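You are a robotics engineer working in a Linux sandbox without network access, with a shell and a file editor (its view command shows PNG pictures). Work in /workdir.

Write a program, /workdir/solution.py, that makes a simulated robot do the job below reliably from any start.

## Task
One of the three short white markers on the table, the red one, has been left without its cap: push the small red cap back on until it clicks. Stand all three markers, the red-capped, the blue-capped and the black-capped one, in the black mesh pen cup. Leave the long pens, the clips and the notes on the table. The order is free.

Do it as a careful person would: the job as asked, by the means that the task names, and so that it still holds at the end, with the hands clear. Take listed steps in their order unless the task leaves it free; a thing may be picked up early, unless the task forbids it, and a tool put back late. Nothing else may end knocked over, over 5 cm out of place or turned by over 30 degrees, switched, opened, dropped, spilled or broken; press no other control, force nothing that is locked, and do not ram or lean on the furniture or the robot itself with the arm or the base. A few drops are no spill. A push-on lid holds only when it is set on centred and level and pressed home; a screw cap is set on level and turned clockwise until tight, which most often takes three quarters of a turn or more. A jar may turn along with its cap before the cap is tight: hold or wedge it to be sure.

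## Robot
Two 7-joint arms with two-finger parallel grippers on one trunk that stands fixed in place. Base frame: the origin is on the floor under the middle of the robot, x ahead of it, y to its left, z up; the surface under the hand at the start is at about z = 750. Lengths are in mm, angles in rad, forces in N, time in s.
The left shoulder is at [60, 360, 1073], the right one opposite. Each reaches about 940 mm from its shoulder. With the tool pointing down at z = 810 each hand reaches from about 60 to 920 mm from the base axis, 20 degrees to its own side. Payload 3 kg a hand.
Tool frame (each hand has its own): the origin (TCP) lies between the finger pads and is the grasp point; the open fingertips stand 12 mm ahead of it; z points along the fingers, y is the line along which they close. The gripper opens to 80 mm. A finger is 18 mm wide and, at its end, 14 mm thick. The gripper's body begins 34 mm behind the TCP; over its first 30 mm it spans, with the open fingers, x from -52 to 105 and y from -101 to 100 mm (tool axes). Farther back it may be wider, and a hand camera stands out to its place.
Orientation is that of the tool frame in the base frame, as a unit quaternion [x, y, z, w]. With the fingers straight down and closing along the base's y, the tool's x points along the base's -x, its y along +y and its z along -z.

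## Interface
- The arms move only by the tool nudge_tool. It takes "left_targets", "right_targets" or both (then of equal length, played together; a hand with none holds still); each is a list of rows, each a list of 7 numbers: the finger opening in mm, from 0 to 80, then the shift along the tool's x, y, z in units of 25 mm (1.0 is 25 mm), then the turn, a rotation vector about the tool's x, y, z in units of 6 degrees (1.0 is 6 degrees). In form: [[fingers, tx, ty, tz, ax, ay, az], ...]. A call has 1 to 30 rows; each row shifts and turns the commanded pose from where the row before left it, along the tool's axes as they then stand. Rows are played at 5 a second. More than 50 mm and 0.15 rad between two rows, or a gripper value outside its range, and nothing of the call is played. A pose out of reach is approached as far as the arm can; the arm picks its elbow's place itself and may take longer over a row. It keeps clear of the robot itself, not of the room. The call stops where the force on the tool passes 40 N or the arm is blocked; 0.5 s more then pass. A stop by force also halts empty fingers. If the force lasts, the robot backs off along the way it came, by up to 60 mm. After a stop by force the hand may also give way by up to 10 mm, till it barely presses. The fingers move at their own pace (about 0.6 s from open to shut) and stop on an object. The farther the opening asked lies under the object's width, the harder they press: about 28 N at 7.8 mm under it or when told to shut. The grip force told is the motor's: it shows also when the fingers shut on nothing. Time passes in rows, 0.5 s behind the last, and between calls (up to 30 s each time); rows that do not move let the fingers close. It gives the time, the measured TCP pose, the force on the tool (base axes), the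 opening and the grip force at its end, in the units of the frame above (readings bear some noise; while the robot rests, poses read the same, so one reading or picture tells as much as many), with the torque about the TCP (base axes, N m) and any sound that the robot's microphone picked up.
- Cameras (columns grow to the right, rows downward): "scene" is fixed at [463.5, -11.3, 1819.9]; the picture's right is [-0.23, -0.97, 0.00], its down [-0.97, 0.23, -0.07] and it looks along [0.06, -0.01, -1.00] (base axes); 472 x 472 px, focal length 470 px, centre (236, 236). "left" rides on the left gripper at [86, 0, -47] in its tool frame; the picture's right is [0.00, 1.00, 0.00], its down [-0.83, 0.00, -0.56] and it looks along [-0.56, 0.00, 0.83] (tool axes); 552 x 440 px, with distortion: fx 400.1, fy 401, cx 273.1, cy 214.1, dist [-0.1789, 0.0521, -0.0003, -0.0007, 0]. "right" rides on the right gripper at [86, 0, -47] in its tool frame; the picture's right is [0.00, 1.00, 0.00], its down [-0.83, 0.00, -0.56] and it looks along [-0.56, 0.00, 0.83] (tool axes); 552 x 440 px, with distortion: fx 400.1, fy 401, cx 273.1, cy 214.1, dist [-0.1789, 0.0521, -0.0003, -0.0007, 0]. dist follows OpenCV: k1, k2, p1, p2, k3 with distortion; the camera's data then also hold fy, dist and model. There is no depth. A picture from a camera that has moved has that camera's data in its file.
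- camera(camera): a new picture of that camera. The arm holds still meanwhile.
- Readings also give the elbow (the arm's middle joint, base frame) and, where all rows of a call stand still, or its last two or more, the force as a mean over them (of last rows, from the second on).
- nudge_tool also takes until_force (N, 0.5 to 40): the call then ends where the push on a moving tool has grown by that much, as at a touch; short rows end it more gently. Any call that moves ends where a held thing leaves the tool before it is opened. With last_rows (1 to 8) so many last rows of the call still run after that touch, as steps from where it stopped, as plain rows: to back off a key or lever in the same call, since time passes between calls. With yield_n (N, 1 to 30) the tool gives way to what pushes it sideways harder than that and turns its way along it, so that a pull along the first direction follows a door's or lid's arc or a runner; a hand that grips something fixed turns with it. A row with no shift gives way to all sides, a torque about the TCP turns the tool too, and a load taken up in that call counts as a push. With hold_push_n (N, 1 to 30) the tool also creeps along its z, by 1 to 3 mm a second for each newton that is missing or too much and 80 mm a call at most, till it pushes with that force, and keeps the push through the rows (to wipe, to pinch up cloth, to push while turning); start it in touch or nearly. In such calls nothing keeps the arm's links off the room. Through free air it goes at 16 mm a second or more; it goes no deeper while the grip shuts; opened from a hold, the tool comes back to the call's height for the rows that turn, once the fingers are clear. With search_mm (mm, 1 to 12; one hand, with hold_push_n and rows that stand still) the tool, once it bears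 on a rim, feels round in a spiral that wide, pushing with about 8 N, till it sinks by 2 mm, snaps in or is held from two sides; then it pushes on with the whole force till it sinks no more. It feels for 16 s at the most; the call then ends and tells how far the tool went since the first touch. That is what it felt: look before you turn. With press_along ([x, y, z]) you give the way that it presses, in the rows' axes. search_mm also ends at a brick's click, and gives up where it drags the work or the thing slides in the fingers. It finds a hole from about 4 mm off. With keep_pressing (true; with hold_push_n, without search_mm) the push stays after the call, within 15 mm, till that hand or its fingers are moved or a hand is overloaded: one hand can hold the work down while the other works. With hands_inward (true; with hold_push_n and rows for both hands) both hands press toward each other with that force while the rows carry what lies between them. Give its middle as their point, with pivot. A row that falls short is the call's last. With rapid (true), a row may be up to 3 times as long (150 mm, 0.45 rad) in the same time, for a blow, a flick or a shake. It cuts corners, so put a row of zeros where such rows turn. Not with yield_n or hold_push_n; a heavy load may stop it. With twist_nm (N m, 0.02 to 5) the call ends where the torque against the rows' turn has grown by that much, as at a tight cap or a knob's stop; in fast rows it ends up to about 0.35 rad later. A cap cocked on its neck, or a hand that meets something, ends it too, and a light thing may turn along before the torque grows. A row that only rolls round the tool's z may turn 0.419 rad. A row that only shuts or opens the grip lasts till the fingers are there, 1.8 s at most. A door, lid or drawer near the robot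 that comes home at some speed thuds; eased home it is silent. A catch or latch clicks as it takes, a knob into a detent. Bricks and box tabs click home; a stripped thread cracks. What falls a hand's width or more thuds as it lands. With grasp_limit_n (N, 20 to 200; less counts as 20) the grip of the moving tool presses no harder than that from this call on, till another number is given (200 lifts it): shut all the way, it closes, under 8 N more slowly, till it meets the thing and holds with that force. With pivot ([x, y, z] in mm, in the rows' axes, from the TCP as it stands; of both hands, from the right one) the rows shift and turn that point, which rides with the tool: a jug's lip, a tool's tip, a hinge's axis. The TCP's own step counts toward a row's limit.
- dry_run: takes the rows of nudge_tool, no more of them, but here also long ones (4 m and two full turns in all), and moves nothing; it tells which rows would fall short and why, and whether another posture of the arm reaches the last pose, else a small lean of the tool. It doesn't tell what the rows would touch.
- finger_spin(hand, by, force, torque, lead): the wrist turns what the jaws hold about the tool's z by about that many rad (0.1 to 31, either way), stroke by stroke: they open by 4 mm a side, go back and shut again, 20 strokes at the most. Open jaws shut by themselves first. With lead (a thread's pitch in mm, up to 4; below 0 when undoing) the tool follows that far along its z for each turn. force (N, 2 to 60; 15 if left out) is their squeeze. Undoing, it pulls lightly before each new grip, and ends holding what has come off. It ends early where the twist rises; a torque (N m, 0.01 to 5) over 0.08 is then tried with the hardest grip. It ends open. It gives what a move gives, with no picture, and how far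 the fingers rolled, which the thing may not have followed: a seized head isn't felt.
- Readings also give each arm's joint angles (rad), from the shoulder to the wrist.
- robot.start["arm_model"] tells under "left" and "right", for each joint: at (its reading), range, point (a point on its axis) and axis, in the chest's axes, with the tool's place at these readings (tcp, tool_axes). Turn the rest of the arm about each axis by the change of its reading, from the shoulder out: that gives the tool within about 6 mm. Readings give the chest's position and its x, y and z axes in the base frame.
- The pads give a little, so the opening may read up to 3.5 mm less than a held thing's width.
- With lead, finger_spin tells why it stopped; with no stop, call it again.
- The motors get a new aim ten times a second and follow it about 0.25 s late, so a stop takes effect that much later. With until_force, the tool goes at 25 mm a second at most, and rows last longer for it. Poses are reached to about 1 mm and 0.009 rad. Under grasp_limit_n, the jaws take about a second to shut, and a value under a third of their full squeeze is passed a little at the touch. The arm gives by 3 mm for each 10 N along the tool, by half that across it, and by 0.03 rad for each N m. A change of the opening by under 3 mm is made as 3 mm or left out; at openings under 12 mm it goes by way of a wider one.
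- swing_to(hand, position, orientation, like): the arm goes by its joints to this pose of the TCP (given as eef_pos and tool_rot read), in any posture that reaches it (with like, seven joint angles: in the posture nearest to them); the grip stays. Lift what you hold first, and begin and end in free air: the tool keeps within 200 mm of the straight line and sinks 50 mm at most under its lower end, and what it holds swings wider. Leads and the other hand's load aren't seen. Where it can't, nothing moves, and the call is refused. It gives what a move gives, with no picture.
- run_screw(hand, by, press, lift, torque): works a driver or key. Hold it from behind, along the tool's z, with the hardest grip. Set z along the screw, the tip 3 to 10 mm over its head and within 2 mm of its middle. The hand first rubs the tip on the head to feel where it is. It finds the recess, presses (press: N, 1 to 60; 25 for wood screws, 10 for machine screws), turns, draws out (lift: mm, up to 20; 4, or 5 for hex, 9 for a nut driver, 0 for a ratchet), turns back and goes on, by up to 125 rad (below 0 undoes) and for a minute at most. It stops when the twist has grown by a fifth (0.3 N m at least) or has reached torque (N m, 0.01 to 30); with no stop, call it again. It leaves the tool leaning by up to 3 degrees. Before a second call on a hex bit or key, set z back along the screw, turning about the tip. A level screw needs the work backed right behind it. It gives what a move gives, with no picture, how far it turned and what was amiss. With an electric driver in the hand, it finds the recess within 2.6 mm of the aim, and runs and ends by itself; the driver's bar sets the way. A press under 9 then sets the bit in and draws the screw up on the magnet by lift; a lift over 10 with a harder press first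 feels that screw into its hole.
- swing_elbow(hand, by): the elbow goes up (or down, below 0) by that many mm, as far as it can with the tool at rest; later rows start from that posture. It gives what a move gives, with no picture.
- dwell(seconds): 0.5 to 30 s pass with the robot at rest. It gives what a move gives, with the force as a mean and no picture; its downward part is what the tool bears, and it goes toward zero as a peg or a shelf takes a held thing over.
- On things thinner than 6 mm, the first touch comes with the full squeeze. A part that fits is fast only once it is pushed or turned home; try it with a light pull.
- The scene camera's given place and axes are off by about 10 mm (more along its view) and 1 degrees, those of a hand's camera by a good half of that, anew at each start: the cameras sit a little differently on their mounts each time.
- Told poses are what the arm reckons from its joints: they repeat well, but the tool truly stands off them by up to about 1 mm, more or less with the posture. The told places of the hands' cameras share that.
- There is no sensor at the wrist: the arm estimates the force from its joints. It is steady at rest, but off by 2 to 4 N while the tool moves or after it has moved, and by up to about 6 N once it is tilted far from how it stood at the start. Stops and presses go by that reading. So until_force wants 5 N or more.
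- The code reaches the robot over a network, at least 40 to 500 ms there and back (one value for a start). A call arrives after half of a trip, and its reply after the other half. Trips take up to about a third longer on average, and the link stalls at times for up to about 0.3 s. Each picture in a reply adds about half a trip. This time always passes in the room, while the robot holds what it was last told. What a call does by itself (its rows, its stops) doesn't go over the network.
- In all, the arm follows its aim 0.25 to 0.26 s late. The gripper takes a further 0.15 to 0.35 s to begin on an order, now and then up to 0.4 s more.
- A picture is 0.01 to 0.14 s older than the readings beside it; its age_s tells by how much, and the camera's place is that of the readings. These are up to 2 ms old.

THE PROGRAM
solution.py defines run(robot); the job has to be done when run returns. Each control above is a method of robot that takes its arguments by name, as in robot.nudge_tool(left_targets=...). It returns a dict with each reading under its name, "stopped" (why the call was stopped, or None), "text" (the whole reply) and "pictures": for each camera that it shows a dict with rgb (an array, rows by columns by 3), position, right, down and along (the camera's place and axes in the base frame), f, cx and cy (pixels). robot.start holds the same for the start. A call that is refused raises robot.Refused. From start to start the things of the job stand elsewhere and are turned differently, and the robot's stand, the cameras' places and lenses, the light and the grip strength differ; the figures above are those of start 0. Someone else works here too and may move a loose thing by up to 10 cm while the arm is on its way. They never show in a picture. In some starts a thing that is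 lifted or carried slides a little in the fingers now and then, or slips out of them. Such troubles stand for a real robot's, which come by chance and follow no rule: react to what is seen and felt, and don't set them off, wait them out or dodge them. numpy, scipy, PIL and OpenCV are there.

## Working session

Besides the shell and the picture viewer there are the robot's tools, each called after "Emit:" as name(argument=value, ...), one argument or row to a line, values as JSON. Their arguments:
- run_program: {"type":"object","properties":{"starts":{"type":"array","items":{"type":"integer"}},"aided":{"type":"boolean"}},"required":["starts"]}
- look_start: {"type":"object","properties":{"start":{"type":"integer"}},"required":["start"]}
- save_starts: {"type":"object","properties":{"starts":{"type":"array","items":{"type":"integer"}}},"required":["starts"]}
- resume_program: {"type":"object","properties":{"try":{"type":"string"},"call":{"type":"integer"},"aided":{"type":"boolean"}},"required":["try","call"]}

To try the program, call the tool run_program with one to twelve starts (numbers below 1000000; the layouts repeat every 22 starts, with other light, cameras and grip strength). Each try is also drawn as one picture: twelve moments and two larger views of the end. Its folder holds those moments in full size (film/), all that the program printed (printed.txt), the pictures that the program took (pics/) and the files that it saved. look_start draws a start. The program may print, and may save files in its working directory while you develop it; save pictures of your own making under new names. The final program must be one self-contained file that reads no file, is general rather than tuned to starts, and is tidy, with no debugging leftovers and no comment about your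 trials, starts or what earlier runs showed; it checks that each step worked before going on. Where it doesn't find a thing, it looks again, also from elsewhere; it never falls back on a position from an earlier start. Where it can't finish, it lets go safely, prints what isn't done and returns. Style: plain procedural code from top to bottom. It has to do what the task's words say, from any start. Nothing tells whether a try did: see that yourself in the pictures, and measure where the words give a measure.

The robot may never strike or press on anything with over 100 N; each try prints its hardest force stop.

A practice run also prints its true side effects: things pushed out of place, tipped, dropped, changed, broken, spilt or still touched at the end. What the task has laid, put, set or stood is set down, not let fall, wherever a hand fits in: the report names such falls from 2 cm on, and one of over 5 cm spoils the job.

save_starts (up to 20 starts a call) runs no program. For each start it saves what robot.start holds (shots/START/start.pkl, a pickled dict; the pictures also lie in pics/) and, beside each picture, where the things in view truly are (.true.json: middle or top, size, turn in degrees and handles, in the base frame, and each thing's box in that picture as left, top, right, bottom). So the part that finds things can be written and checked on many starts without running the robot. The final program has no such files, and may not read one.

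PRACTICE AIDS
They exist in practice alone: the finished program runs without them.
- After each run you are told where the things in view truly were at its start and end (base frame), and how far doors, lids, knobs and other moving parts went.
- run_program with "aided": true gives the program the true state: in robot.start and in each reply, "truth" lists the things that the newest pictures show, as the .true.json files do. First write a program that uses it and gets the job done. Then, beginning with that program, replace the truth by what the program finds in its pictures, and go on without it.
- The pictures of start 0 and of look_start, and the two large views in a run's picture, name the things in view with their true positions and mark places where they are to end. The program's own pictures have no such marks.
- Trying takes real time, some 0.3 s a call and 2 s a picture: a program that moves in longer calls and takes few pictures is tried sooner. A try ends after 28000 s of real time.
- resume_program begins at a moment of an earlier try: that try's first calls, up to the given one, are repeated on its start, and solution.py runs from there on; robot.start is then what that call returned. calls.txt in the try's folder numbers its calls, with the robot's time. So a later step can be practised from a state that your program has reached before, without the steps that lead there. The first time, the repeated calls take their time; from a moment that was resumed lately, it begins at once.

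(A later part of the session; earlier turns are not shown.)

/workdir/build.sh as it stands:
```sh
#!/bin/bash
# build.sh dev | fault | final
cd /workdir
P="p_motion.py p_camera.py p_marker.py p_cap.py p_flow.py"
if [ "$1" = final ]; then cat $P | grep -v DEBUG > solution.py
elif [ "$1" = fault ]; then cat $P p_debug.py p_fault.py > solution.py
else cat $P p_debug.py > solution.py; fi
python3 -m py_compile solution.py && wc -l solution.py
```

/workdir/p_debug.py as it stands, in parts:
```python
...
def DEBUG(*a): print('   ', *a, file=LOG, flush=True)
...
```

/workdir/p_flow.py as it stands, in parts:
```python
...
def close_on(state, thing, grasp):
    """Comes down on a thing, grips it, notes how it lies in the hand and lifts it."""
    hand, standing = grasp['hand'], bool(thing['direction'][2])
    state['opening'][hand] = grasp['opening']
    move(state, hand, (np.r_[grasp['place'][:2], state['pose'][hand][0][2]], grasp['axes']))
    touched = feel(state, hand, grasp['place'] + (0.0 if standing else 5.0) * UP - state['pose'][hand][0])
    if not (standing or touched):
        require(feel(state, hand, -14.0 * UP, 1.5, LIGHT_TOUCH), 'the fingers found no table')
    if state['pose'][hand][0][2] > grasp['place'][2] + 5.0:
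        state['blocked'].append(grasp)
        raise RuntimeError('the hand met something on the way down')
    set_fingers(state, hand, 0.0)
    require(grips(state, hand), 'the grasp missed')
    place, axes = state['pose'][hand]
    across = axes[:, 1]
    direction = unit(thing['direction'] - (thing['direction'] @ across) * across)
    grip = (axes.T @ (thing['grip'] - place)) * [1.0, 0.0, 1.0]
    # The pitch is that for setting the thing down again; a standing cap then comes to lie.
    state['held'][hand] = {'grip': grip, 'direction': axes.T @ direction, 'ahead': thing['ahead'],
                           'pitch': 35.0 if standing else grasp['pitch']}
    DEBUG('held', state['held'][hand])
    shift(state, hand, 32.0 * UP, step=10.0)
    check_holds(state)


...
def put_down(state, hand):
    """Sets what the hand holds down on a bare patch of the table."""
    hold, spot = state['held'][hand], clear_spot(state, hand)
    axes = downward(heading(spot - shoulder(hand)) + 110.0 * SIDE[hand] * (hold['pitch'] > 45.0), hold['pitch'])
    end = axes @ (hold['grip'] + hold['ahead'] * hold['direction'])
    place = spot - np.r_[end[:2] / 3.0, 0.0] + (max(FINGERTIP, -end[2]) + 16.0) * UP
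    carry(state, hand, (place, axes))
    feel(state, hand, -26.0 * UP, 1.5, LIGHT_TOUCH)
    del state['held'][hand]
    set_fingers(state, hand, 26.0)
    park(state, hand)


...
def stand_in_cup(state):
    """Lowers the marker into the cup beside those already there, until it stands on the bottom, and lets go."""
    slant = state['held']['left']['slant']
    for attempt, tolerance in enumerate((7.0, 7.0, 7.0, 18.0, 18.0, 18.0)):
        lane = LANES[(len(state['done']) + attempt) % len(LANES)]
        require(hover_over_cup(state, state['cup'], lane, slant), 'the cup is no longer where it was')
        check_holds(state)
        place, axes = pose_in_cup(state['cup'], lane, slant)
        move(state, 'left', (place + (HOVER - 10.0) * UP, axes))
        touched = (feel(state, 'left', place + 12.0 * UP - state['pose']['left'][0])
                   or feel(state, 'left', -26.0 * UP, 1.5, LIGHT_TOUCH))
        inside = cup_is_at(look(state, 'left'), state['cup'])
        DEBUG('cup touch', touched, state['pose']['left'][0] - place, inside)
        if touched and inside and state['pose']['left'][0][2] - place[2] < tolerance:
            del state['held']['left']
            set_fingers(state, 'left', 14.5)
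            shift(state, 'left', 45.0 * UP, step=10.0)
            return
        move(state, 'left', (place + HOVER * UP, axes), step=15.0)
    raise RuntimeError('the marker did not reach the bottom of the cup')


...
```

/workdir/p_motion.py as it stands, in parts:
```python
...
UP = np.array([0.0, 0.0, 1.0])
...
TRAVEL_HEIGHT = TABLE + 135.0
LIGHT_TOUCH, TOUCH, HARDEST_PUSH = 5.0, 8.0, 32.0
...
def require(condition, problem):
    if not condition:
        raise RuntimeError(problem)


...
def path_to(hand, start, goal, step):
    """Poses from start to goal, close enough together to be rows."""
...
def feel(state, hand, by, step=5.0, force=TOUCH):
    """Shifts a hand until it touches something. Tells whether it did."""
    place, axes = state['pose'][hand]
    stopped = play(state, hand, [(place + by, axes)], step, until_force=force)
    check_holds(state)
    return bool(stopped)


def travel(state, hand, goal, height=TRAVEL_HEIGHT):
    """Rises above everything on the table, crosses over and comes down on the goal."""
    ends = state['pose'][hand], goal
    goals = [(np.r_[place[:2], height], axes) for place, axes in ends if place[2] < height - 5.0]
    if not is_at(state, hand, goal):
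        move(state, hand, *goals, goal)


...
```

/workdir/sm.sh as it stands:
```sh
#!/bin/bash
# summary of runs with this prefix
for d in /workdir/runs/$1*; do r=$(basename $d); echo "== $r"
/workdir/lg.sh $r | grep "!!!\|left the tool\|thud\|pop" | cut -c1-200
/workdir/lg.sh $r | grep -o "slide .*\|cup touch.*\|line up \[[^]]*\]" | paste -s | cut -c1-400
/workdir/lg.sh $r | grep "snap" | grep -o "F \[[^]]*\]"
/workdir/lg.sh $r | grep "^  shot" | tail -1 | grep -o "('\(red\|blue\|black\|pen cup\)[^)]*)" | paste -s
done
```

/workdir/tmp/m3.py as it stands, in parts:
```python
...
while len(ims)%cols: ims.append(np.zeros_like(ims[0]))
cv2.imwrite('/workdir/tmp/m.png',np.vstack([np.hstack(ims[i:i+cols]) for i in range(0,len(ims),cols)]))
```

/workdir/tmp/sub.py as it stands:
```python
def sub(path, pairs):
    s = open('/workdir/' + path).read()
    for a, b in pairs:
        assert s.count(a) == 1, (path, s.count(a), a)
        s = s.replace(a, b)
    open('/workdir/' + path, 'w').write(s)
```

```bash
cd /workdir && python3 - <<'EOF'
import sys; sys.path.insert(0,'/workdir/tmp')
from sub import sub
sub('p_motion.py', [
("""def travel(state, hand, goal, height=TRAVEL_HEIGHT):""", """def touch_down(state, hand, depth):
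    \"\"\"Sinks slowly, by this depth at the most, until it touches something. Tells whether it did.\"\"\"
    return feel(state, hand, -depth * UP, 0.8, LIGHT_TOUCH)


def travel(state, hand, goal, height=TRAVEL_HEIGHT):"""),
])
sub('p_flow.py', [
("require(feel(state, hand, -14.0 * UP, 1.5, LIGHT_TOUCH), 'the fingers", "require(touch_down(state, hand, 14.0), 'the fingers"),
("    feel(state, hand, -26.0 * UP, 1.5, LIGHT_TOUCH)\n    del", "    touch_down(state, hand, 26.0)\n    del"),
("""        touched = (feel(state, 'left', place + 12.0 * UP - state['pose']['left'][0])
                   or feel(state, 'left', -26.0 * UP, 1.5, LIGHT_TOUCH))
""", """        touched = feel(state, 'left', place + 9.0 * UP - state['pose']['left'][0]) or touch_down(state, 'left', 21.0)
"""),
])
EOF
cat > p_fault.py <<'EOF'

# ---- practice only: let go of a thing on purpose, to exercise the recovery
# cup x -> list of (hand, call chain, nth match, fraction of the path)
FAULTS = {748: [('left', 'move<carry<meet', 1, 0.3), ('left', 'carry<meet', 2, 0.9)],
          681: [('left', 'feel<meet<push_cap_on', 1, 0.9)],
          775: [('right', 'carry<wait_aside<meet', 2, 0.5), ('right', 'move<meet<hand_over', 3, 0.8)],
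          825: [('left', 'travel<hover_over_cup<stand_in_cup', 1, 0.4), ('right', 'move<meet<push_cap_on', 1, 0.9)]}
_play = play; _count = {}
def play(state, hand, goals, step=40.0, **options):
    cup = [t for t in TRUE.get('now', []) if t[0] == 'pen cup']
    if cup and 'fault' not in TRUE: TRUE['fault'] = next((v for k, v in FAULTS.items() if abs(k - cup[0][1][0]) < 3), [])
    f = sys._getframe(1); names = []
    while f: names.append(f.f_code.co_name); f = f.f_back
    for fault in TRUE.get('fault', []):
        if hand == fault[0] and fault[1] in '<'.join(names[:6]) and hand in state['held']:
            _count[fault] = _count.get(fault, 0) + 1
    for fault in TRUE.get('fault', []):
        if hand == fault[0] and fault[1] in '<'.join(names[:6]) and hand in state['held'] and _count[fault] == fault[2]:
            poses = [p for a, b in zip([state['pose'][hand], *goals], goals) for p in path_to(hand, a, b, step)]
            _play(state, hand, poses[:max(1, int(len(poses) * fault[3]))], 48.0)
            DEBUG('### injected drop', fault)
            for o in (22.0, 0.0):
                state['opening'][hand] = o; _play(state, hand, [state['pose'][hand]])
            return 'the held thing left the tool (injected)'
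    return _play(state, hand, goals, step, **options)
EOF
./build.sh fault
```

```text
1211 solution.py
```

Emit:
run_program(
  starts=[46,47,48,49],
  aided=true,
)

```text
start 46: the program ran to its end; ended at 530 s after 235 calls; force stops 0; side effects: none; picture: runs/023_start46/film.png
truly, at the start (base frame, mm): red marker middle [759.0, -156.0, 755.0], turned 15.0 degrees; pen cup middle [748.0, 170.0, 799.0], turned -173.0 degrees; blue marker middle [419.0, -135.0, 755.0], turned 0.0 degrees; black marker middle [493.0, 129.0, 755.0], turned -30.0 degrees; black pen button middle [634.0, -183.0, 768.0], slid to -0.0 (shut 0.0, open 7.0); pen cap middle [580.0, -163.0, 756.0], turned 83.0 degrees; gel pen middle [593.0, -124.0, 761.0], turned -148.0 degrees; medium pink clip jaw middle [604.0, -215.0, 756.0], turned to -0.0 degrees (shut 0.0, open 36.0); gel pen middle [588.0, -242.0, 755.0], turned 113.0 degrees; upper medium pink clip handle middle [616.0, -195.0, 754.0], turned to -0.0 degrees (shut 0.0, open 163.0); medium binder clip middle [603.0, -215.0, 753.0], turned 58.0 degrees; memo note middle [593.0, -183.0, 751.0], its own corners [[628.0, -142.0, 751.0], [552.0, -147.0, 751.0], [559.0, -223.0, 756.0], [634.0, -218.0, 750.0]], 100% lying open; black pen refill middle [635.0, -181.0, 755.0], slid to -0.0 (shut 0.0, open 7.0); lower medium pink clip handle middle [616.0, -196.0, 752.0], turned to -0.0 degrees (shut 0.0, open 163.0); memo note middle [546.0, -155.0, 750.0], its own corners [[577.0, -198.0, 750.0], [589.0, -123.0, 750.0], [514.0, -111.0, 750.0], [502.0, -186.0, 750.0]], 100% lying open; upper small pink clip handle middle [565.0, -117.0, 754.0], turned to -0.0 degrees (shut 0.0, open 165.0)
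truly, at the end (base frame, mm): red marker middle [730.0, 159.0, 797.0], turned 139.0 degrees; pen cup middle [746.0, 168.0, 799.0], turned -171.0 degrees; blue marker middle [738.0, 181.0, 797.0], turned 130.0 degrees; black marker middle [729.0, 172.0, 798.0], turned -167.0 degrees; black pen button middle [521.0, -272.0, 756.0], slid to -0.0 (shut 0.0, open 7.0); memo note middle [557.0, -257.0, 750.0], its own corners [[538.0, -307.0, 750.0], [607.0, -276.0, 750.0], [577.0, -207.0, 750.0], [507.0, -237.0, 750.0]], 100% lying open; storage box middle [678.0, -439.0, 798.0], turned -87.0 degrees; gel pen middle [588.0, -242.0, 755.0], turned 113.0 degrees; storage box lid middle [687.0, -584.0, 827.0], turned to 182.3 degrees (shut 0.0, open 182.0); medium pink clip jaw middle [604.0, -215.0, 756.0], turned to -0.0 degrees (shut 0.0, open 36.0); medium binder clip middle [603.0, -215.0, 753.0], turned 58.0 degrees; memo note middle [646.0, -270.0, 750.0], its own corners [[685.0, -234.0, 750.0], [609.0, -231.0, 750.0], [607.0, -307.0, 750.0], [683.0, -310.0, 750.0]], 100% lying open; memo note middle [546.0, -154.0, 750.0], its own corners [[578.0, -198.0, 750.0], [589.0, -123.0, 750.0], [514.0, -111.0, 750.0], [502.0, -186.0, 750.0]], 100% lying open; pen cap middle [580.0, -166.0, 757.0], turned 83.0 degrees; memo note middle [593.0, -182.0, 751.0], its own corners [[628.0, -142.0, 751.0], [553.0, -147.0, 751.0], [558.0, -222.0, 756.0], [634.0, -218.0, 750.0]], 100% lying open; large green clip jaw middle [672.0, -260.0, 758.0], turned to -0.0 degrees (shut 0.0, open 36.0)
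truly, parts that move: black pen button slides from 0 (shut) to 7 (open) mm: -0 at the start, -0 to -0 on the way, -0 at the end; medium pink clip jaw turns from 0 (shut) to 36 (open) degrees: -0 at the start, -0 to -0 on the way, -0 at the end; upper medium pink clip handle turns from 0 (shut) to 163 (open) degrees: -0 at the start, -0 to -0 on the way, -0 at the end; black pen refill slides from 0 (shut) to 7 (open) mm: -0 at the start, -0 to -0 on the way, -0 at the end; lower medium pink clip handle turns from 0 (shut) to 163 (open) degrees: -0 at the start, -0 to -0 on the way, -0 at the end; upper small pink clip handle turns from 0 (shut) to 165 (open) degrees: -0 at the start, -0 to -0 on the way, -0 at the end; storage box lid turns from 0 (shut) to 182 (open) degrees: 182.3 at the start, 182.3 to 182.3 on the way, 182.3 at the end; clear pen refill slides from 0 (shut) to 7 (open) mm: -0 at the start, -0 to -0 on the way, -0 at the end
Starting over: the held thing left the tool (injected)
Starting over: the held thing left the tool (injected)
The red marker is capped, and all three markers stand in the cup.

start 47: the program ran to its end; ended at 701 s after 302 calls; force stops 0; side effects: none; picture: runs/023_start47/film.png
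truly, at the start (base frame, mm): red marker middle [759.0, -206.0, 755.0], turned 15.0 degrees; pen cup middle [681.0, 186.0, 799.0], turned -91.0 degrees; blue marker middle [419.0, -185.0, 755.0], turned 0.0 degrees; black marker middle [493.0, 79.0, 755.0], turned -30.0 degrees; marker cap middle [513.0, 113.0, 755.0], turned -30.0 degrees; black pen button middle [631.0, -238.0, 767.0], slid to -0.0 (shut 0.0, open 7.0); pen cap middle [579.0, -225.0, 757.0], turned -94.0 degrees; gel pen middle [592.0, -177.0, 761.0], turned -151.0 degrees; memo note middle [546.0, -204.0, 750.0], its own corners [[577.0, -248.0, 750.0], [590.0, -173.0, 750.0], [515.0, -161.0, 750.0], [502.0, -236.0, 750.0]], 100% lying open; marker cap middle [460.0, -81.0, 763.0], turned -90.0 degrees; medium pink clip jaw middle [604.0, -265.0, 756.0], turned to -0.0 degrees (shut 0.0, open 36.0); upper small pink clip handle middle [565.0, -167.0, 754.0], turned to -0.0 degrees (shut 0.0, open 165.0); small pink clip jaw middle [554.0, -154.0, 755.0], turned to -0.0 degrees (shut 0.0, open 36.0); gel pen middle [588.0, -292.0, 755.0], turned 113.0 degrees; memo note middle [593.0, -232.0, 751.0], its own corners [[628.0, -192.0, 751.0], [553.0, -197.0, 751.0], [558.0, -272.0, 756.0], [633.0, -268.0, 750.0]], 100% lying open; black pen button middle [521.0, -322.0, 756.0], slid to -0.0 (shut 0.0, open 7.0)
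truly, at the end (base frame, mm): red marker middle [665.0, 179.0, 797.0], turned 137.0 degrees; pen cup middle [681.0, 186.0, 799.0], turned -91.0 degrees; blue marker middle [671.0, 200.0, 797.0], turned 140.0 degrees; black marker middle [662.0, 192.0, 799.0], turned -173.0 degrees; black pen button middle [521.0, -322.0, 756.0], slid to -0.0 (shut 0.0, open 7.0); memo note middle [557.0, -307.0, 750.0], its own corners [[538.0, -357.0, 750.0], [607.0, -326.0, 750.0], [577.0, -257.0, 750.0], [507.0, -287.0, 750.0]], 100% lying open; gel pen middle [588.0, -292.0, 755.0], turned 113.0 degrees; storage box middle [678.0, -489.0, 798.0], turned -87.0 degrees; medium pink clip jaw middle [604.0, -265.0, 756.0], turned to -0.0 degrees (shut 0.0, open 36.0); medium binder clip middle [603.0, -265.0, 753.0], turned 58.0 degrees; pen cap middle [579.0, -225.0, 757.0], turned -94.0 degrees; memo note middle [546.0, -204.0, 750.0], its own corners [[577.0, -248.0, 750.0], [590.0, -173.0, 750.0], [515.0, -161.0, 750.0], [502.0, -236.0, 750.0]], 100% lying open; memo note middle [646.0, -320.0, 750.0], its own corners [[685.0, -284.0, 750.0], [609.0, -281.0, 750.0], [607.0, -357.0, 750.0], [683.0, -360.0, 750.0]], 100% lying open; memo note middle [593.0, -232.0, 751.0], its own corners [[628.0, -192.0, 751.0], [553.0, -197.0, 751.0], [558.0, -272.0, 756.0], [633.0, -268.0, 750.0]], 100% lying open; upper medium pink clip handle middle [616.0, -245.0, 754.0], turned to -0.0 degrees (shut 0.0, open 163.0); lower medium pink clip handle middle [616.0, -246.0, 752.0], turned to -0.0 degrees (shut 0.0, open 163.0)
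truly, parts that move: black pen button slides from 0 (shut) to 7 (open) mm: -0 at the start, -0 to -0 on the way, -0 at the end; medium pink clip jaw turns from 0 (shut) to 36 (open) degrees: -0 at the start, -0 to -0 on the way, -0 at the end; upper small pink clip handle turns from 0 (shut) to 165 (open) degrees: -0 at the start, -0 to -0 on the way, -0 at the end; small pink clip jaw turns from 0 (shut) to 36 (open) degrees: -0 at the start, -0 to -0 on the way, -0 at the end; lower small pink clip handle turns from 0 (shut) to 165 (open) degrees: -0 at the start, -0 to -0 on the way, -0 at the end; upper medium pink clip handle turns from 0 (shut) to 163 (open) degrees: -0 at the start, -0 to -0 on the way, -0 at the end; black pen refill slides from 0 (shut) to 7 (open) mm: -0 at the start, -0 to -0 on the way, -0 at the end; clear pen refill slides from 0 (shut) to 7 (open) mm: -0 at the start, -0 to -0 on the way, -0 at the end
Starting over: the left hand has lost its hold
Starting over: stopped in row 7 (left hand): the held thing left the tool; the commanded pose is now the measured one
The red marker is capped, and all three markers stand in the cup.

start 48: the program ran to its end; ended at 391 s after 171 calls; force stops 0; side effects: none; picture: runs/023_start48/film.png
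truly, at the start (base frame, mm): red marker middle [759.0, -156.0, 755.0], turned 15.0 degrees; pen cup middle [775.0, 173.0, 799.0], turned 31.0 degrees; blue marker middle [419.0, -135.0, 755.0], turned 0.0 degrees; black marker middle [493.0, 129.0, 755.0], turned -30.0 degrees; marker cap middle [513.0, 163.0, 755.0], turned -30.0 degrees; black pen button middle [638.0, -182.0, 767.0], slid to -0.0 (shut 0.0, open 7.0); medium pink clip jaw middle [604.0, -215.0, 756.0], turned to -0.0 degrees (shut 0.0, open 36.0); black pen refill middle [650.0, -218.0, 756.0], slid to -0.0 (shut 0.0, open 7.0); large green clip jaw middle [672.0, -260.0, 758.0], turned to -0.0 degrees (shut 0.0, open 36.0); gel pen middle [588.0, -242.0, 755.0], turned 113.0 degrees; upper large green clip handle middle [662.0, -233.0, 754.0], turned to -0.0 degrees (shut 0.0, open 162.0); upper medium pink clip handle middle [616.0, -196.0, 754.0], turned to -0.0 degrees (shut 0.0, open 163.0); black pen refill middle [636.0, -180.0, 755.0], slid to -0.0 (shut 0.0, open 7.0); medium binder clip middle [603.0, -216.0, 753.0], turned 58.0 degrees; gel pen middle [686.0, -225.0, 756.0], turned 46.0 degrees; lower large green clip handle middle [662.0, -233.0, 752.0], turned to -0.0 degrees (shut 0.0, open 162.0)
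truly, at the end (base frame, mm): red marker middle [758.0, 166.0, 797.0], turned 110.0 degrees; pen cup middle [774.0, 174.0, 799.0], turned 31.0 degrees; blue marker middle [764.0, 188.0, 797.0], turned 50.0 degrees; black marker middle [757.0, 179.0, 798.0], turned 178.0 degrees; black pen button middle [522.0, -272.0, 756.0], slid to -0.0 (shut 0.0, open 7.0); memo note middle [557.0, -257.0, 750.0], its own corners [[538.0, -307.0, 750.0], [607.0, -276.0, 750.0], [577.0, -207.0, 750.0], [507.0, -237.0, 750.0]], 100% lying open; storage box middle [678.0, -439.0, 798.0], turned -87.0 degrees; gel pen middle [588.0, -242.0, 755.0], turned 113.0 degrees; storage box lid middle [687.0, -584.0, 827.0], turned to 182.3 degrees (shut 0.0, open 182.0); medium pink clip jaw middle [604.0, -215.0, 756.0], turned to -0.0 degrees (shut 0.0, open 36.0); medium binder clip middle [603.0, -216.0, 753.0], turned 58.0 degrees; memo note middle [646.0, -270.0, 750.0], its own corners [[685.0, -234.0, 750.0], [609.0, -231.0, 750.0], [607.0, -307.0, 750.0], [683.0, -310.0, 750.0]], 100% lying open; memo note middle [546.0, -155.0, 750.0], its own corners [[578.0, -198.0, 750.0], [589.0, -123.0, 750.0], [514.0, -111.0, 750.0], [502.0, -186.0, 750.0]], 100% lying open; memo note middle [593.0, -183.0, 751.0], its own corners [[628.0, -143.0, 751.0], [552.0, -148.0, 751.0], [559.0, -223.0, 756.0], [634.0, -219.0, 750.0]], 100% lying open; large green clip jaw middle [672.0, -260.0, 758.0], turned to -0.0 degrees (shut 0.0, open 36.0); upper medium pink clip handle middle [616.0, -196.0, 754.0], turned to -0.0 degrees (shut 0.0, open 163.0)
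truly, parts that move: black pen button slides from 0 (shut) to 7 (open) mm: -0 at the start, -0 to -0 on the way, -0 at the end; medium pink clip jaw turns from 0 (shut) to 36 (open) degrees: -0 at the start, -0 to -0 on the way, -0 at the end; black pen refill slides from 0 (shut) to 7 (open) mm: -0 at the start, -0 to -0 on the way, -0 at the end; large green clip jaw turns from 0 (shut) to 36 (open) degrees: -0 at the start, -0 to -0 on the way, -0 at the end; upper large green clip handle turns from 0 (shut) to 162 (open) degrees: -0 at the start, -0 to -0 on the way, -0 at the end; upper medium pink clip handle turns from 0 (shut) to 163 (open) degrees: -0 at the start, -0 to -0 on the way, -0 at the end; lower large green clip handle turns from 0 (shut) to 162 (open) degrees: -0 at the start, -0 to -0 on the way, -0 at the end; storage box lid turns from 0 (shut) to 182 (open) degrees: 182.3 at the start, 182.3 to 182.3 on the way, 182.3 at the end
Starting over: the held thing left the tool (injected)
The red marker is capped, and all three markers stand in the cup.

start 49: the program ran to its end; ended at 532 s after 238 calls; force stops 0; side effects: none; picture: runs/023_start49/film.png
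truly, at the start (base frame, mm): red marker middle [809.0, -155.0, 755.0], turned 15.0 degrees; pen cup middle [825.0, 201.0, 799.0], turned -28.0 degrees; blue marker middle [469.0, -134.0, 755.0], turned 0.0 degrees; black marker middle [543.0, 129.0, 755.0], turned -30.0 degrees; marker cap middle [563.0, 163.0, 755.0], turned -30.0 degrees; marker cap middle [510.0, -30.0, 763.0], turned -90.0 degrees; black pen button middle [572.0, -272.0, 756.0], slid to -0.0 (shut 0.0, open 7.0); marker cap middle [470.0, -95.0, 755.0], turned 0.0 degrees; memo note middle [607.0, -257.0, 750.0], its own corners [[588.0, -307.0, 750.0], [657.0, -276.0, 750.0], [627.0, -207.0, 750.0], [557.0, -237.0, 750.0]], 100% lying open; memo note middle [596.0, -155.0, 750.0], its own corners [[628.0, -198.0, 750.0], [640.0, -123.0, 750.0], [564.0, -111.0, 750.0], [553.0, -186.0, 750.0]], 100% lying open; gel pen middle [638.0, -242.0, 755.0], turned 113.0 degrees; pen cap middle [633.0, -159.0, 756.0], turned 81.0 degrees; medium pink clip jaw middle [654.0, -215.0, 756.0], turned to -0.0 degrees (shut 0.0, open 36.0); small pink clip jaw middle [604.0, -104.0, 755.0], turned to -0.0 degrees (shut 0.0, open 36.0); upper small pink clip handle middle [615.0, -117.0, 754.0], turned to -0.0 degrees (shut 0.0, open 165.0); medium binder clip middle [653.0, -215.0, 753.0], turned 58.0 degrees
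truly, at the end (base frame, mm): red marker middle [811.0, 186.0, 797.0], turned 109.0 degrees; pen cup middle [825.0, 201.0, 799.0], turned -28.0 degrees; blue marker middle [814.0, 213.0, 797.0], turned 145.0 degrees; black marker middle [807.0, 203.0, 798.0], turned -33.0 degrees; black pen button middle [572.0, -272.0, 756.0], slid to -0.0 (shut 0.0, open 7.0); memo note middle [607.0, -257.0, 750.0], its own corners [[588.0, -307.0, 750.0], [657.0, -276.0, 750.0], [627.0, -207.0, 750.0], [557.0, -237.0, 750.0]], 100% lying open; gel pen middle [638.0, -242.0, 755.0], turned 113.0 degrees; storage box middle [728.0, -439.0, 798.0], turned -87.0 degrees; storage box lid middle [737.0, -584.0, 827.0], turned to 182.3 degrees (shut 0.0, open 182.0); medium pink clip jaw middle [654.0, -215.0, 756.0], turned to -0.0 degrees (shut 0.0, open 36.0); medium binder clip middle [653.0, -215.0, 753.0], turned 58.0 degrees; memo note middle [696.0, -270.0, 750.0], its own corners [[735.0, -233.0, 750.0], [659.0, -231.0, 750.0], [657.0, -307.0, 750.0], [733.0, -309.0, 750.0]], 100% lying open; memo note middle [596.0, -155.0, 750.0], its own corners [[628.0, -198.0, 750.0], [640.0, -123.0, 750.0], [564.0, -111.0, 750.0], [553.0, -186.0, 750.0]], 100% lying open; memo note middle [643.0, -183.0, 751.0], its own corners [[678.0, -142.0, 751.0], [603.0, -148.0, 751.0], [609.0, -223.0, 756.0], [684.0, -218.0, 750.0]], 100% lying open; pen cap middle [633.0, -159.0, 756.0], turned 81.0 degrees; upper medium pink clip handle middle [666.0, -196.0, 754.0], turned to -0.0 degrees (shut 0.0, open 163.0)
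truly, parts that move: black pen button slides from 0 (shut) to 7 (open) mm: -0 at the start, -0 to -0 on the way, -0 at the end; medium pink clip jaw turns from 0 (shut) to 36 (open) degrees: -0 at the start, -0 to -0 on the way, -0 at the end; small pink clip jaw turns from 0 (shut) to 36 (open) degrees: -0 at the start, -0 to -0 on the way, -0 at the end; upper small pink clip handle turns from 0 (shut) to 165 (open) degrees: -0 at the start, -0 to -0 on the way, -0 at the end; storage box lid turns from 0 (shut) to 182 (open) degrees: 182.3 at the start, 182.3 to 182.3 on the way, 182.3 at the end; black pen refill slides from 0 (shut) to 7 (open) mm: -0 at the start, -0 to -0 on the way, -0 at the end; clear pen refill slides from 0 (shut) to 7 (open) mm: -0 at the start, -0 to -0 on the way, -0 at the end; clear pen button slides from 0 (shut) to 7 (open) mm: -0 at the start, -0 to -0 on the way, -0 at the end
Starting over: the held thing left the tool (injected)
Starting over: the held thing left the tool (injected)
The red marker is capped, and all three markers stand in the cup.
```

```bash
cd /workdir && cat build.sh && ./sm.sh 023 2>&1 | head -120
```

```text
#!/bin/bash
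# build.sh dev | fault | final
cd /workdir
P="p_motion.py p_camera.py p_marker.py p_cap.py p_flow.py"
if [ "$1" = final ]; then cat $P | grep -v DEBUG > solution.py
elif [ "$1" = fault ]; then cat $P p_debug.py p_fault.py > solution.py
else cat $P p_debug.py > solution.py; fi
python3 -m py_compile solution.py && wc -l solution.py
== 023_start46
    !!! setback the held thing left the tool (injected)
    !!! setback the held thing left the tool (injected)
slide 1.25	cup touch True [ 0.7 -2.4  0.8] True	slide -0.75	cup touch True [ 1.5 -2.  -0.6] True	line up [-2.5 -1.   2. ]	line up [ 0.  -0.5  0. ]	slide -0.5	cup touch True [ 0.7 -1.8  1.8] True
F [5.7, -3.9, 2.9]
('red', [730, 159, 797], 139.0, 26)	('pen cup', [746, 168, 799], -171.0, 0)	('blue', [738, 181, 797], 130.0, 28)	('black', [729, 172, 798], -167.0, 23)
== 023_start47
    !!! setback the left hand has lost its hold
440.2 carry<meet l [489.9 118.8 795.9] e [ -8.8  61.7 -51.7] 109.6 F [0.9, 0.8, 0.2] w [(0.0, 16.7), (9.2, 21.1)] q 0.67 0.39 -0.07 2.50 0.46 0.04 -2.74  stopped in row 7 (left hand): the held thing l
    !!! setback stopped in row 7 (left hand): the held thing left the tool; the commanded pose is now the measured one
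slide -3.0	cup touch True [-1.2  1.7  1.4] True	slide -2.5	cup touch True [-0.4  2.   0. ] True	line up [-3.2 -0.1 -1.5]	line up [-0.2 -0.1 -0.4]	slide -1.25	cup touch True [0.8 2.2 1.9] True
F [5.6, -5.0, 5.8]
('red', [665, 179, 797], 137.0, 25)	('pen cup', [681, 186, 799], -91.0, 0)	('blue', [671, 200, 797], 140.0, 26)	('black', [662, 192, 799], -173.0, 19)
== 023_start48
142.2 carry<wait_aside r [ 419.6 -153.4  855.7] e [0.2 0.1 0.2] 0.2 F [0.9, -0.6, -1.0] w [(14.2, 0.0), (21.8, 0.0)] q 0.32 0.06 0.20 2.68 0.79 0.41 1.17 thud 
    !!! setback the held thing left the tool (injected)
slide -1.25	cup touch True [-1.1  0.3  1. ] True	slide -1.75	cup touch True [-0.4  0.4  1.6] True	line up [-2.8 -0.1 -1.4]	line up [-0.2 -0.5  0.6]	slide -2.25	cup touch True [-0.4 -0.6  0.4] True
F [-0.4, 6.0, 3.1]
('red', [758, 166, 797], 110.0, 24)	('pen cup', [774, 174, 799], 31.0, 0)	('blue', [764, 188, 797], 50.0, 25)	('black', [757, 179, 798], 178.0, 22)
== 023_start49
79.3 hover_over_cup<stand_in_cup l [578.5 115.7 968.9] e [0.1 0.  0. ] 0.5 F [-3.0, -2.0, 0.2] w [(22.2, 0.0), (29.8, 0.2)] q 0.76 0.12 -0.38 2.30 1.21 0.57 -1.52 thud, thud 
    !!! setback the held thing left the tool (injected)
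    !!! setback the held thing left the tool (injected)
slide -1.5	slide -0.5	cup touch True [ 0.6 -2.2  1.7] True	slide -1.0	cup touch True [-0.4 -2.5  0.5] True	line up [-3.2 -0.2 -3.3]	line up [ 0.5 -0.2 -0.2]	slide -2.25	cup touch True [-0.3 -2.5  1.7] True
F [7.5, -7.4, 9.4]
('red', [811, 186, 797], 109.0, 26)	('pen cup', [825, 201, 799], -28.0, 0)	('blue', [814, 213, 797], 145.0, 27)	('black', [807, 203, 798], -33.0, 22)
```

```bash
cd /workdir && ./build.sh final && wc solution.py && sed -n 1,420p solution.py
```

```text
1136 solution.py
 1136  6675 55339 solution.py
"""Caps the red marker and stands the three markers in the pen cup.

The right hand picks a marker up. The left hand pushes the cap onto it where one is missing, takes the marker
over by its cap and lowers it into the cup. Lengths are in mm, forces in N and angles in degrees.
"""
import cv2
import numpy as np
from scipy.ndimage import gaussian_filter1d
from scipy.optimize import least_squares
from scipy.spatial.transform import Rotation as Rot

HANDS = ('left', 'right')
SIDE = {'left': 1.0, 'right': -1.0}
UP = np.array([0.0, 0.0, 1.0])
TOOL_DOWN = np.diag([-1.0, 1.0, -1.0])
FINGERTIP = 12.0
PAD_FACE, PAD_THICKNESS, PAD_REAR, PAD_FRONT = 8.75, 9.5, -5.7, 10.7
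ARM_REACH, WRIST_RANGE = 715.0, 160.0
WRIST_BEHIND_TCP, WRIST_OFFSET = 207.0, 88.0
TABLE = 750.0
TRAVEL_HEIGHT = TABLE + 135.0
LIGHT_TOUCH, TOUCH, HARDEST_PUSH = 5.0, 8.0, 32.0
ATTEMPTS = 12


def require(condition, problem):
    if not condition:
        raise RuntimeError(problem)


# ---------------------------------------------------------------- geometry

def unit(v):
    return np.asarray(v, float) / np.linalg.norm(v)


def turned(axis, degrees):
    return Rot.from_rotvec(unit(axis) * np.radians(degrees)).as_matrix()


def heading(v):
    return np.degrees(np.arctan2(v[1], v[0]))


def level(degrees):
    return np.array([np.cos(np.radians(degrees)), np.sin(np.radians(degrees)), 0.0])


def wrapped(degrees):
    return (degrees + 180.0) % 360.0 - 180.0


def rotation_between(a, b):
    """The smallest rotation that takes direction a to direction b, as a rotation vector."""
    axis = np.cross(a, b)
    size = np.linalg.norm(axis)
    return axis / max(size, 1e-9) * np.arctan2(size, np.dot(a, b))


def downward(yaw, pitch=0.0):
    """Tool pointing down, turned by yaw; a positive pitch points the fingers toward the camera's side."""
    return turned(UP, yaw) @ TOOL_DOWN @ turned([0, 1, 0], pitch)


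def shoulder(hand):
    return np.array([60.0, 360.0 * SIDE[hand], 1073.0])


def easy_yaw(hand, place):
    """The yaw at which the last joint is in the middle of its range."""
    return heading(place - shoulder(hand)) - 45.0 * SIDE[hand]


def stretch(hand, place, axes):
    """How far the wrist is from the shoulder in this pose."""
    outward = level(heading(place - shoulder(hand)))
    return np.linalg.norm(place - WRIST_BEHIND_TCP * axes[:, 2] - WRIST_OFFSET * outward - shoulder(hand))


def lean_and_yaw(hand, place, axes):
    """Splits an orientation into a lean from straight down and a yaw within the wrist's range."""
    lean = rotation_between(-UP, axes[:, 2])
    upright = Rot.from_rotvec(-lean).as_matrix() @ axes
    middle = easy_yaw(hand, place)
    return lean, middle + wrapped(heading(-upright[:, 0]) - middle)


# ---------------------------------------------------------------- moving

def told_pose(reading, hand):
    return np.array(reading[hand + '_eef_pos'], float), Rot.from_quat(reading[hand + '_tool_rot']).as_matrix()


def path_to(hand, start, goal, step):
    """Poses from start to goal, close enough together to be rows."""
    (p0, r0), (p1, r1) = start, goal
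    (lean0, yaw0), (lean1, yaw1) = lean_and_yaw(hand, p0, r0), lean_and_yaw(hand, p1, r1)
    turn = np.linalg.norm(lean1 - lean0) + abs(np.radians(yaw1 - yaw0))
    count = int(np.ceil(max(np.linalg.norm(p1 - p0) / step, turn / 0.135, 1.0)))
    return [(p0 + (p1 - p0) * f,
             Rot.from_rotvec(lean0 + (lean1 - lean0) * f).as_matrix() @ downward(yaw0 + (yaw1 - yaw0) * f))
            for f in np.arange(1, count + 1) / count]


def rows_for(start, poses, opening):
    rows = []
    for (p0, r0), (p1, r1) in zip([start] + poses, poses):
        turn = Rot.from_matrix(r0.T @ r1).as_rotvec() / np.radians(6.0)
        rows.append([float(v) for v in (opening, *(r0.T @ (p1 - p0) / 25.0), *turn)])
    return rows


def take_in(state, reading):
    state['reading'] = reading
    state['heard'] += str(reading.get('heard') or '')
    state['pose'] = {hand: told_pose(reading, hand) for hand in HANDS}


def play(state, hand, goals, step=40.0, **options):
    """Takes a hand through the given poses. Gives the reason if it was stopped on the way."""
    poses = [pose for start, goal in zip([state['pose'][hand], *goals], goals)
             for pose in path_to(hand, start, goal, step)]
    for first in range(0, len(poses), 27):
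        part = path_to(hand, state['pose'][hand], poses[first], 48.0) + poses[first + 1:first + 27]
        require(len(part) <= 30, f'the {hand} arm fell short')
        rows = rows_for(state['pose'][hand], part, state['opening'][hand])
        take_in(state, state['robot'].nudge_tool(**{hand + '_targets': rows}, **options))
        if state['reading']['stopped']:
            return state['reading']['stopped']
    return None


def is_at(state, hand, goal):
    place, axes = state['pose'][hand]
    return np.linalg.norm(place - goal[0]) < 8.0 and Rot.from_matrix(axes.T @ goal[1]).magnitude() < 0.07


def move(state, hand, *goals, step=40.0):
    stopped = play(state, hand, goals, step)
    require(not stopped, stopped)
    require(is_at(state, hand, goals[-1]), f'the {hand} arm fell short')


def shift(state, hand, by, step=40.0):
    place, axes = state['pose'][hand]
    move(state, hand, (place + by, axes), step=step)


def feel(state, hand, by, step=5.0, force=TOUCH):
    """Shifts a hand until it touches something. Tells whether it did."""
    place, axes = state['pose'][hand]
    stopped = play(state, hand, [(place + by, axes)], step, until_force=force)
    check_holds(state)
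    return bool(stopped)


def touch_down(state, hand, depth):
    """Sinks slowly, by this depth at the most, until it touches something. Tells whether it did."""
    return feel(state, hand, -depth * UP, 0.8, LIGHT_TOUCH)


def travel(state, hand, goal, height=TRAVEL_HEIGHT):
    """Rises above everything on the table, crosses over and comes down on the goal."""
    ends = state['pose'][hand], goal
    goals = [(np.r_[place[:2], height], axes) for place, axes in ends if place[2] < height - 5.0]
    if not is_at(state, hand, goal):
        move(state, hand, *goals, goal)


def park(state, hand):
    """Takes an empty hand out of the way. The elbow wanders as the arm works, so its first posture is restored."""
    place, axes = np.array([400.0, 430.0 * SIDE[hand], 1000.0]), downward(0.0)
    travel(state, hand, (place, axes))
    joints = np.array(state['reading'][hand + '_joint angles'])
    posture = state['posture'].setdefault(hand, joints)
    if np.abs(joints - posture).max() > 0.2:
        take_in(state, state['robot'].swing_to(hand=hand, position=place.tolist(), like=posture.tolist(),
                                               orientation=Rot.from_matrix(axes).as_quat().tolist()))
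        require(is_at(state, hand, (place, axes)), f'the {hand} arm fell short')


def set_fingers(state, hand, opening):
    state['opening'][hand] = opening
    play(state, hand, [state['pose'][hand]])


def grips(state, hand):
    """Whether the fingers are shut on something as thick as a marker or its cap."""
    return state['opening'][hand] == 0.0 and 5.0 < state['reading'][hand + '_grip_width'] < 13.0


def check_holds(state):
    for hand in state['held']:
        require(grips(state, hand), f'the {hand} hand has lost its hold')


# ---------------------------------------------------------------- cameras

def camera_from(picture, place, axes):
    dist = picture.get('dist')
    return {'rgb': picture['rgb'].astype(np.float32), 'place': place, 'axes': axes,
            'f': np.array([picture['f'], picture.get('fy', picture['f'])], float),
            'centre': np.array([picture['cx'], picture['cy']], float),
            'dist': np.zeros(5) if dist is None else np.array(dist, float),
            'limit': np.array(picture['rgb'].shape[1::-1]) - 1.0}


def told_camera(picture):
    axes = np.column_stack([picture['right'], picture['down'], picture['along']]).astype(float)
    return np.array(picture['position'], float), Rot.from_matrix(axes).as_matrix()


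def told_mount(reading, hand):
    """The hand camera's place and axes in the tool frame."""
    (tcp, tool), (place, axes) = told_pose(reading, hand), told_camera(reading['pictures'][hand])
    return tool.T @ (place - tcp), tool.T @ axes


def project(camera, points):
    """Pixels of base-frame points; points that the camera can't see lie far outside the picture."""
    local = (points - camera['place']) @ camera['axes']
    depth = np.maximum(local[..., 2], 1e-3)
    x, y = local[..., 0] / depth, local[..., 1] / depth
    k1, k2, p1, p2, k3 = camera['dist']
    r2 = np.minimum(x * x + y * y, 4.0)
    radial = 1 + r2 * (k1 + r2 * (k2 + r2 * k3))
    pixels = np.stack([x * radial + 2 * p1 * x * y + p2 * (r2 + 2 * x * x),
                       y * radial + p1 * (r2 + 2 * y * y) + 2 * p2 * x * y], -1) * camera['f'] + camera['centre']
    return np.where((r2 < 4.0)[..., None], pixels, -1000.0)


def sample(camera, points):
    """The colours at a grid of base-frame points, and which of them are in the picture."""
    pixels = project(camera, points).astype(np.float32)
    seen = ((pixels >= 0) & (pixels <= camera['limit'])).all(-1)
    return cv2.remap(camera['rgb'], pixels, None, cv2.INTER_LINEAR, borderMode=cv2.BORDER_REPLICATE), seen


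def grid(origin, row_axis, rows, column_axis, columns):
    return origin + rows[:, None, None] * row_axis + columns[None, :, None] * column_axis


def top_view(camera, middle, half, step):
    """The picture redrawn on the level plane through middle: colours, validity and base-frame points."""
    offsets = np.arange(-half, half + step / 2, step)
    points = grid(middle, level(0), offsets, level(90), offsets)
    return (*sample(camera, points), points)


def pad_outline(opening, ends=(PAD_REAR, PAD_FRONT)):
    """Points on the outline of the pads' dark side faces, and their outward normals (tool frame)."""
    points, normals = [], []
    for side in (-1.0, 1.0):
        for z in np.linspace(PAD_REAR + 2.5, PAD_FRONT - 2.5, 6):
            points.append([PAD_FACE, side * (opening / 2 + PAD_THICKNESS), z])
            normals.append([0.0, side, 0.0])
        for y in side * (opening / 2 + np.linspace(4.0, PAD_THICKNESS - 2.0, 4)):
            points += [[PAD_FACE, y, z] for z in ends]
            normals += [[0.0, 0.0, np.sign(z)] for z in ends]
    return np.array(points), np.array(normals)


def fit_mount(shots, mount):
    """Finds a hand camera's true mount from its pictures of the finger pads, given as (picture, opening)."""
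    def brightness(picture, at, points):
        colours, seen = sample(camera_from(picture, *at), points)
        return np.where(seen, colours.mean(-1), np.nan)

    def corrected(change):
        return mount[0] + change[:3], mount[1] @ Rot.from_rotvec(np.radians(change[3:6])).as_matrix()

    span = np.arange(-22.0, 22.1, 1.0)
    shifts = np.stack(np.meshgrid(span, span, span), -1).reshape(-1, 3)
    score = 0.0
    for picture, opening in shots:
        for point, normal in zip(*pad_outline(opening)):
            outside, inside = (brightness(picture, mount, (point + away * normal - shifts).reshape(len(span), -1, 3))
                               for away in (1.0, -1.0))
            score = score + np.nan_to_num(np.clip(np.log((outside + 5.0) / (inside + 5.0)), -0.4, 0.4), nan=0.1)
    change = np.r_[shifts[np.argmax(score)], np.zeros(4)]

    offsets = np.arange(-2.0, 2.01, 0.05)
    for _ in range(3):
        at, edges = corrected(change), []
        for picture, opening in shots:
            points, normals = pad_outline(opening, ends=(PAD_FRONT,))
            profiles = brightness(picture, at, points[:, None] + offsets[:, None] * normals[:, None])
            rise = gaussian_filter1d(profiles, 6.0, axis=1, order=1, mode='nearest')
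            found = points + offsets[np.argmax(rise, axis=1), None] * normals
            seen = np.isfinite(profiles).all(1)
            edges.append(((found[seen] - at[0]) @ at[1], points[seen], normals[seen]))
        sights, points, normals = (np.vstack(part) for part in zip(*edges))

        def misfit(change):
            place, axes = corrected(change)
            rays = sights @ axes.T
            hits = place + rays * ((PAD_FACE - place[0]) / rays[:, :1])
            errors = np.sum((hits - points) * normals, axis=1) - change[6]
            return np.r_[errors, 0.15 * change / [8.0, 8.0, 8.0, 0.4, 0.4, 0.4, 0.2]]

        change = least_squares(misfit, change, loss='soft_l1', f_scale=0.15).x
    close = np.abs(misfit(change)[:-7]) < 0.3
    return corrected(change) if close.sum() > max(12, 0.6 * len(close)) else None


def take_picture(state, name):
    reply = state['robot'].camera(camera=name)
    state['heard'] += str(reply.get('heard') or '')
    return reply['pictures'][name]


def look(state, hand, beyond_fingers=True):
    """A new picture of a hand's camera, as a rule limited to what lies beyond the fingertips."""
    picture = take_picture(state, hand)
    (place, axes), told, true = told_camera(picture), state['told mount'][hand], state['mount'][hand]
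    tool = axes @ told[1].T
    tcp = place - tool @ told[0]
    state['pose'][hand] = tcp, tool
    camera = camera_from(picture, tcp + tool @ true[0], tool @ true[1])
    if beyond_fingers:
        fingertip = tcp + tool @ [PAD_FACE, 0.0, FINGERTIP + 1.5]
        camera['limit'][1] = min(camera['limit'][1], project(camera, fingertip)[1])
    return camera


def calibrate(state, hand):
    """Finds how a hand's camera sits. If the pads don't show it at any opening, the told mount is used."""
    start = state['robot'].start
    shots = [(start['pictures'][hand], start[hand + '_grip_width'])]
    for opening in (24.0, 40.0, 60.0):
        state['opening'][hand] = opening
        park(state, hand)
        set_fingers(state, hand, opening)
        shots.append((take_picture(state, hand), opening))
        mount = fit_mount(shots[-2:], state['told mount'][hand])
        if mount:
            break
    state['mount'][hand] = mount or state['told mount'][hand]


# ---------------------------------------------------------------- finding markers

CAP_LENGTH, CAP_RADIUS = 26.0, 5.5
BARE_LENGTH, BARREL_END, CAPPED_LENGTH = 91.0, 73.0, 99.0
BARE_OUTLINE = (0.0, 2.0, 5.0, 72.9, BARREL_END, 81.0, 86.0, BARE_LENGTH), (3.0, 4.4, 5.0, 5.0, 4.0, 4.0, 2.0, 0.8)
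CAPPED_OUTLINE = (0.0, 2.0, 5.0, 72.9, BARREL_END, 92.0, CAPPED_LENGTH), (3.0, 4.4, 5.0, 5.0, 5.5, 5.5, 3.0)
INK = {'red': (0.85, 0.24, 0.2), 'blue': (0.2, 0.29, 0.75), 'black': (0.21, 0.21, 0.21)}
KINDS = (('red', False), ('red', True), ('blue', True), ('black', True))


def white_bars(camera, middle, half, step):
    """Places and headings of narrow white bars on the table, the clearest first."""
    colours, seen, points = top_view(camera, np.r_[middle[:2], TABLE + 5.0], half, step)
    white = np.where(seen, np.log(colours.min(-1) + 10.0), np.nan).astype(np.float32)
    size, flank = white.shape[0], int(round(9.0 / step))
    best, best_heading = np.zeros((size, size), np.float32), np.zeros((size, size))
    for degrees in range(0, 180, 4):
        turn = cv2.getRotationMatrix2D(((size - 1) / 2, (size - 1) / 2), -degrees, 1.0)
        turn[:, 2] += size // 4
        upright = cv2.warpAffine(white, turn, (size * 3 // 2,) * 2, borderValue=np.nan)
        ridge = upright - np.maximum(np.roll(upright, flank, 1), np.roll(upright, -flank, 1))
        ridge = cv2.blur(np.nan_to_num(ridge), (int(4.0 / step) | 1, int(12.0 / step) | 1))
        ridge = cv2.erode(ridge, np.ones((int(42.0 / step) | 1, 1), np.uint8))
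        ridge = cv2.warpAffine(ridge, turn, (size, size), flags=cv2.INTER_LINEAR | cv2.WARP_INVERSE_MAP)
        best_heading[ridge > best] = degrees
        best = np.maximum(best, ridge)
    bars = []
    while best.max() > 0.12 and len(bars) < 12:
        peak = np.unravel_index(np.argmax(best), best.shape)
        bars.append((points[peak], level(best_heading[peak])))
        offsets = points - points[peak]
        best[(np.abs(offsets @ bars[-1][1]) < 50.0) & (np.abs(offsets @ np.cross(UP, bars[-1][1])) < 8.0)] = 0.0
    return bars


def sideways(camera, place, direction):
    """The level step across a line that, seen by this camera, spans one millimetre of a round barrel."""
    side = np.cross(UP, direction)
    return side / (side @ unit(np.cross(camera['place'] - place, direction)))


def centre_line(camera, place, direction):
    """Moves a rough line onto the middle of the white barrel under it."""
    along, across = np.arange(-24.0, 24.1, 1.0), np.arange(-12.0, 12.01, 0.25)
    for _ in range(2):
        side = sideways(camera, place, direction)
        white = np.log(sample(camera, grid(place, direction, along, side, across))[0].min(-1) + 10.0)
        rise = gaussian_filter1d(gaussian_filter1d(white, 3.0, axis=1, order=1), 2.0, axis=0)
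        middles = across[20:-20][np.argmax(rise[:, :-40] - rise[:, 40:], axis=1)]
        slope, offset = least_squares(lambda line: np.polyval(line, along) - middles, [0.0, np.median(middles)],
                                      loss='soft_l1', f_scale=0.25).x
        place, direction = place + offset * side, unit(direction + slope * side)
    return place, direction


def marker_drawing(colour, capped, across, eye, blur):
    """A marker seen from the eye (its rear end is the origin): its colours, and how much ground light remains."""
    outline = CAPPED_OUTLINE if capped else BARE_OUTLINE
    along = np.arange(-70.0, 141.0)
    slant = (eye[0] - along) / np.hypot(eye[1], eye[2])
    shadow = np.interp(along, *outline, -1, -1)[:, None] - np.abs(across - 5.0 * unit(eye)[1])
    light = 1.0 - 0.8 * cv2.GaussianBlur(np.clip(shadow + 0.5, 0.0, 1.0), (0, 0), 3.0)[..., None]
    paint = np.zeros((len(along), len(across), 3))
    for height in np.arange(-4.0, 5.1):
        at = along + height * slant
        radius = np.interp(at, *outline, -1, -1)[:, None]
        cover = np.clip(radius - np.hypot(across, height) + 0.5, 0.0, 1.0)[..., None]
        white = (at > 5.0) & (at < (BARREL_END if capped else 86.0))
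        paint += cover * (np.where(white[:, None], min(0.6 + 0.1 * height, 1.0), INK[colour])[:, None] - paint)
        light *= 1.0 - cover
    return cv2.GaussianBlur(paint, (0, 0), blur), cv2.GaussianBlur(light, (0, 0), blur)[..., None]


def tones(colours):
    """Lightness, redness and blueness, from colours in which the barrel's white is 1."""
    return np.log(np.maximum(colours, 0.14) + 0.06) @ np.array([[0.3, 1.0, 0.0], [0.3, -1.0, -1.0], [0.3, 0.0, 1.0]])


def identify_marker(camera, place, direction):
    """Compares the bar at this line with drawings of the markers and gives the one that fits best.
```

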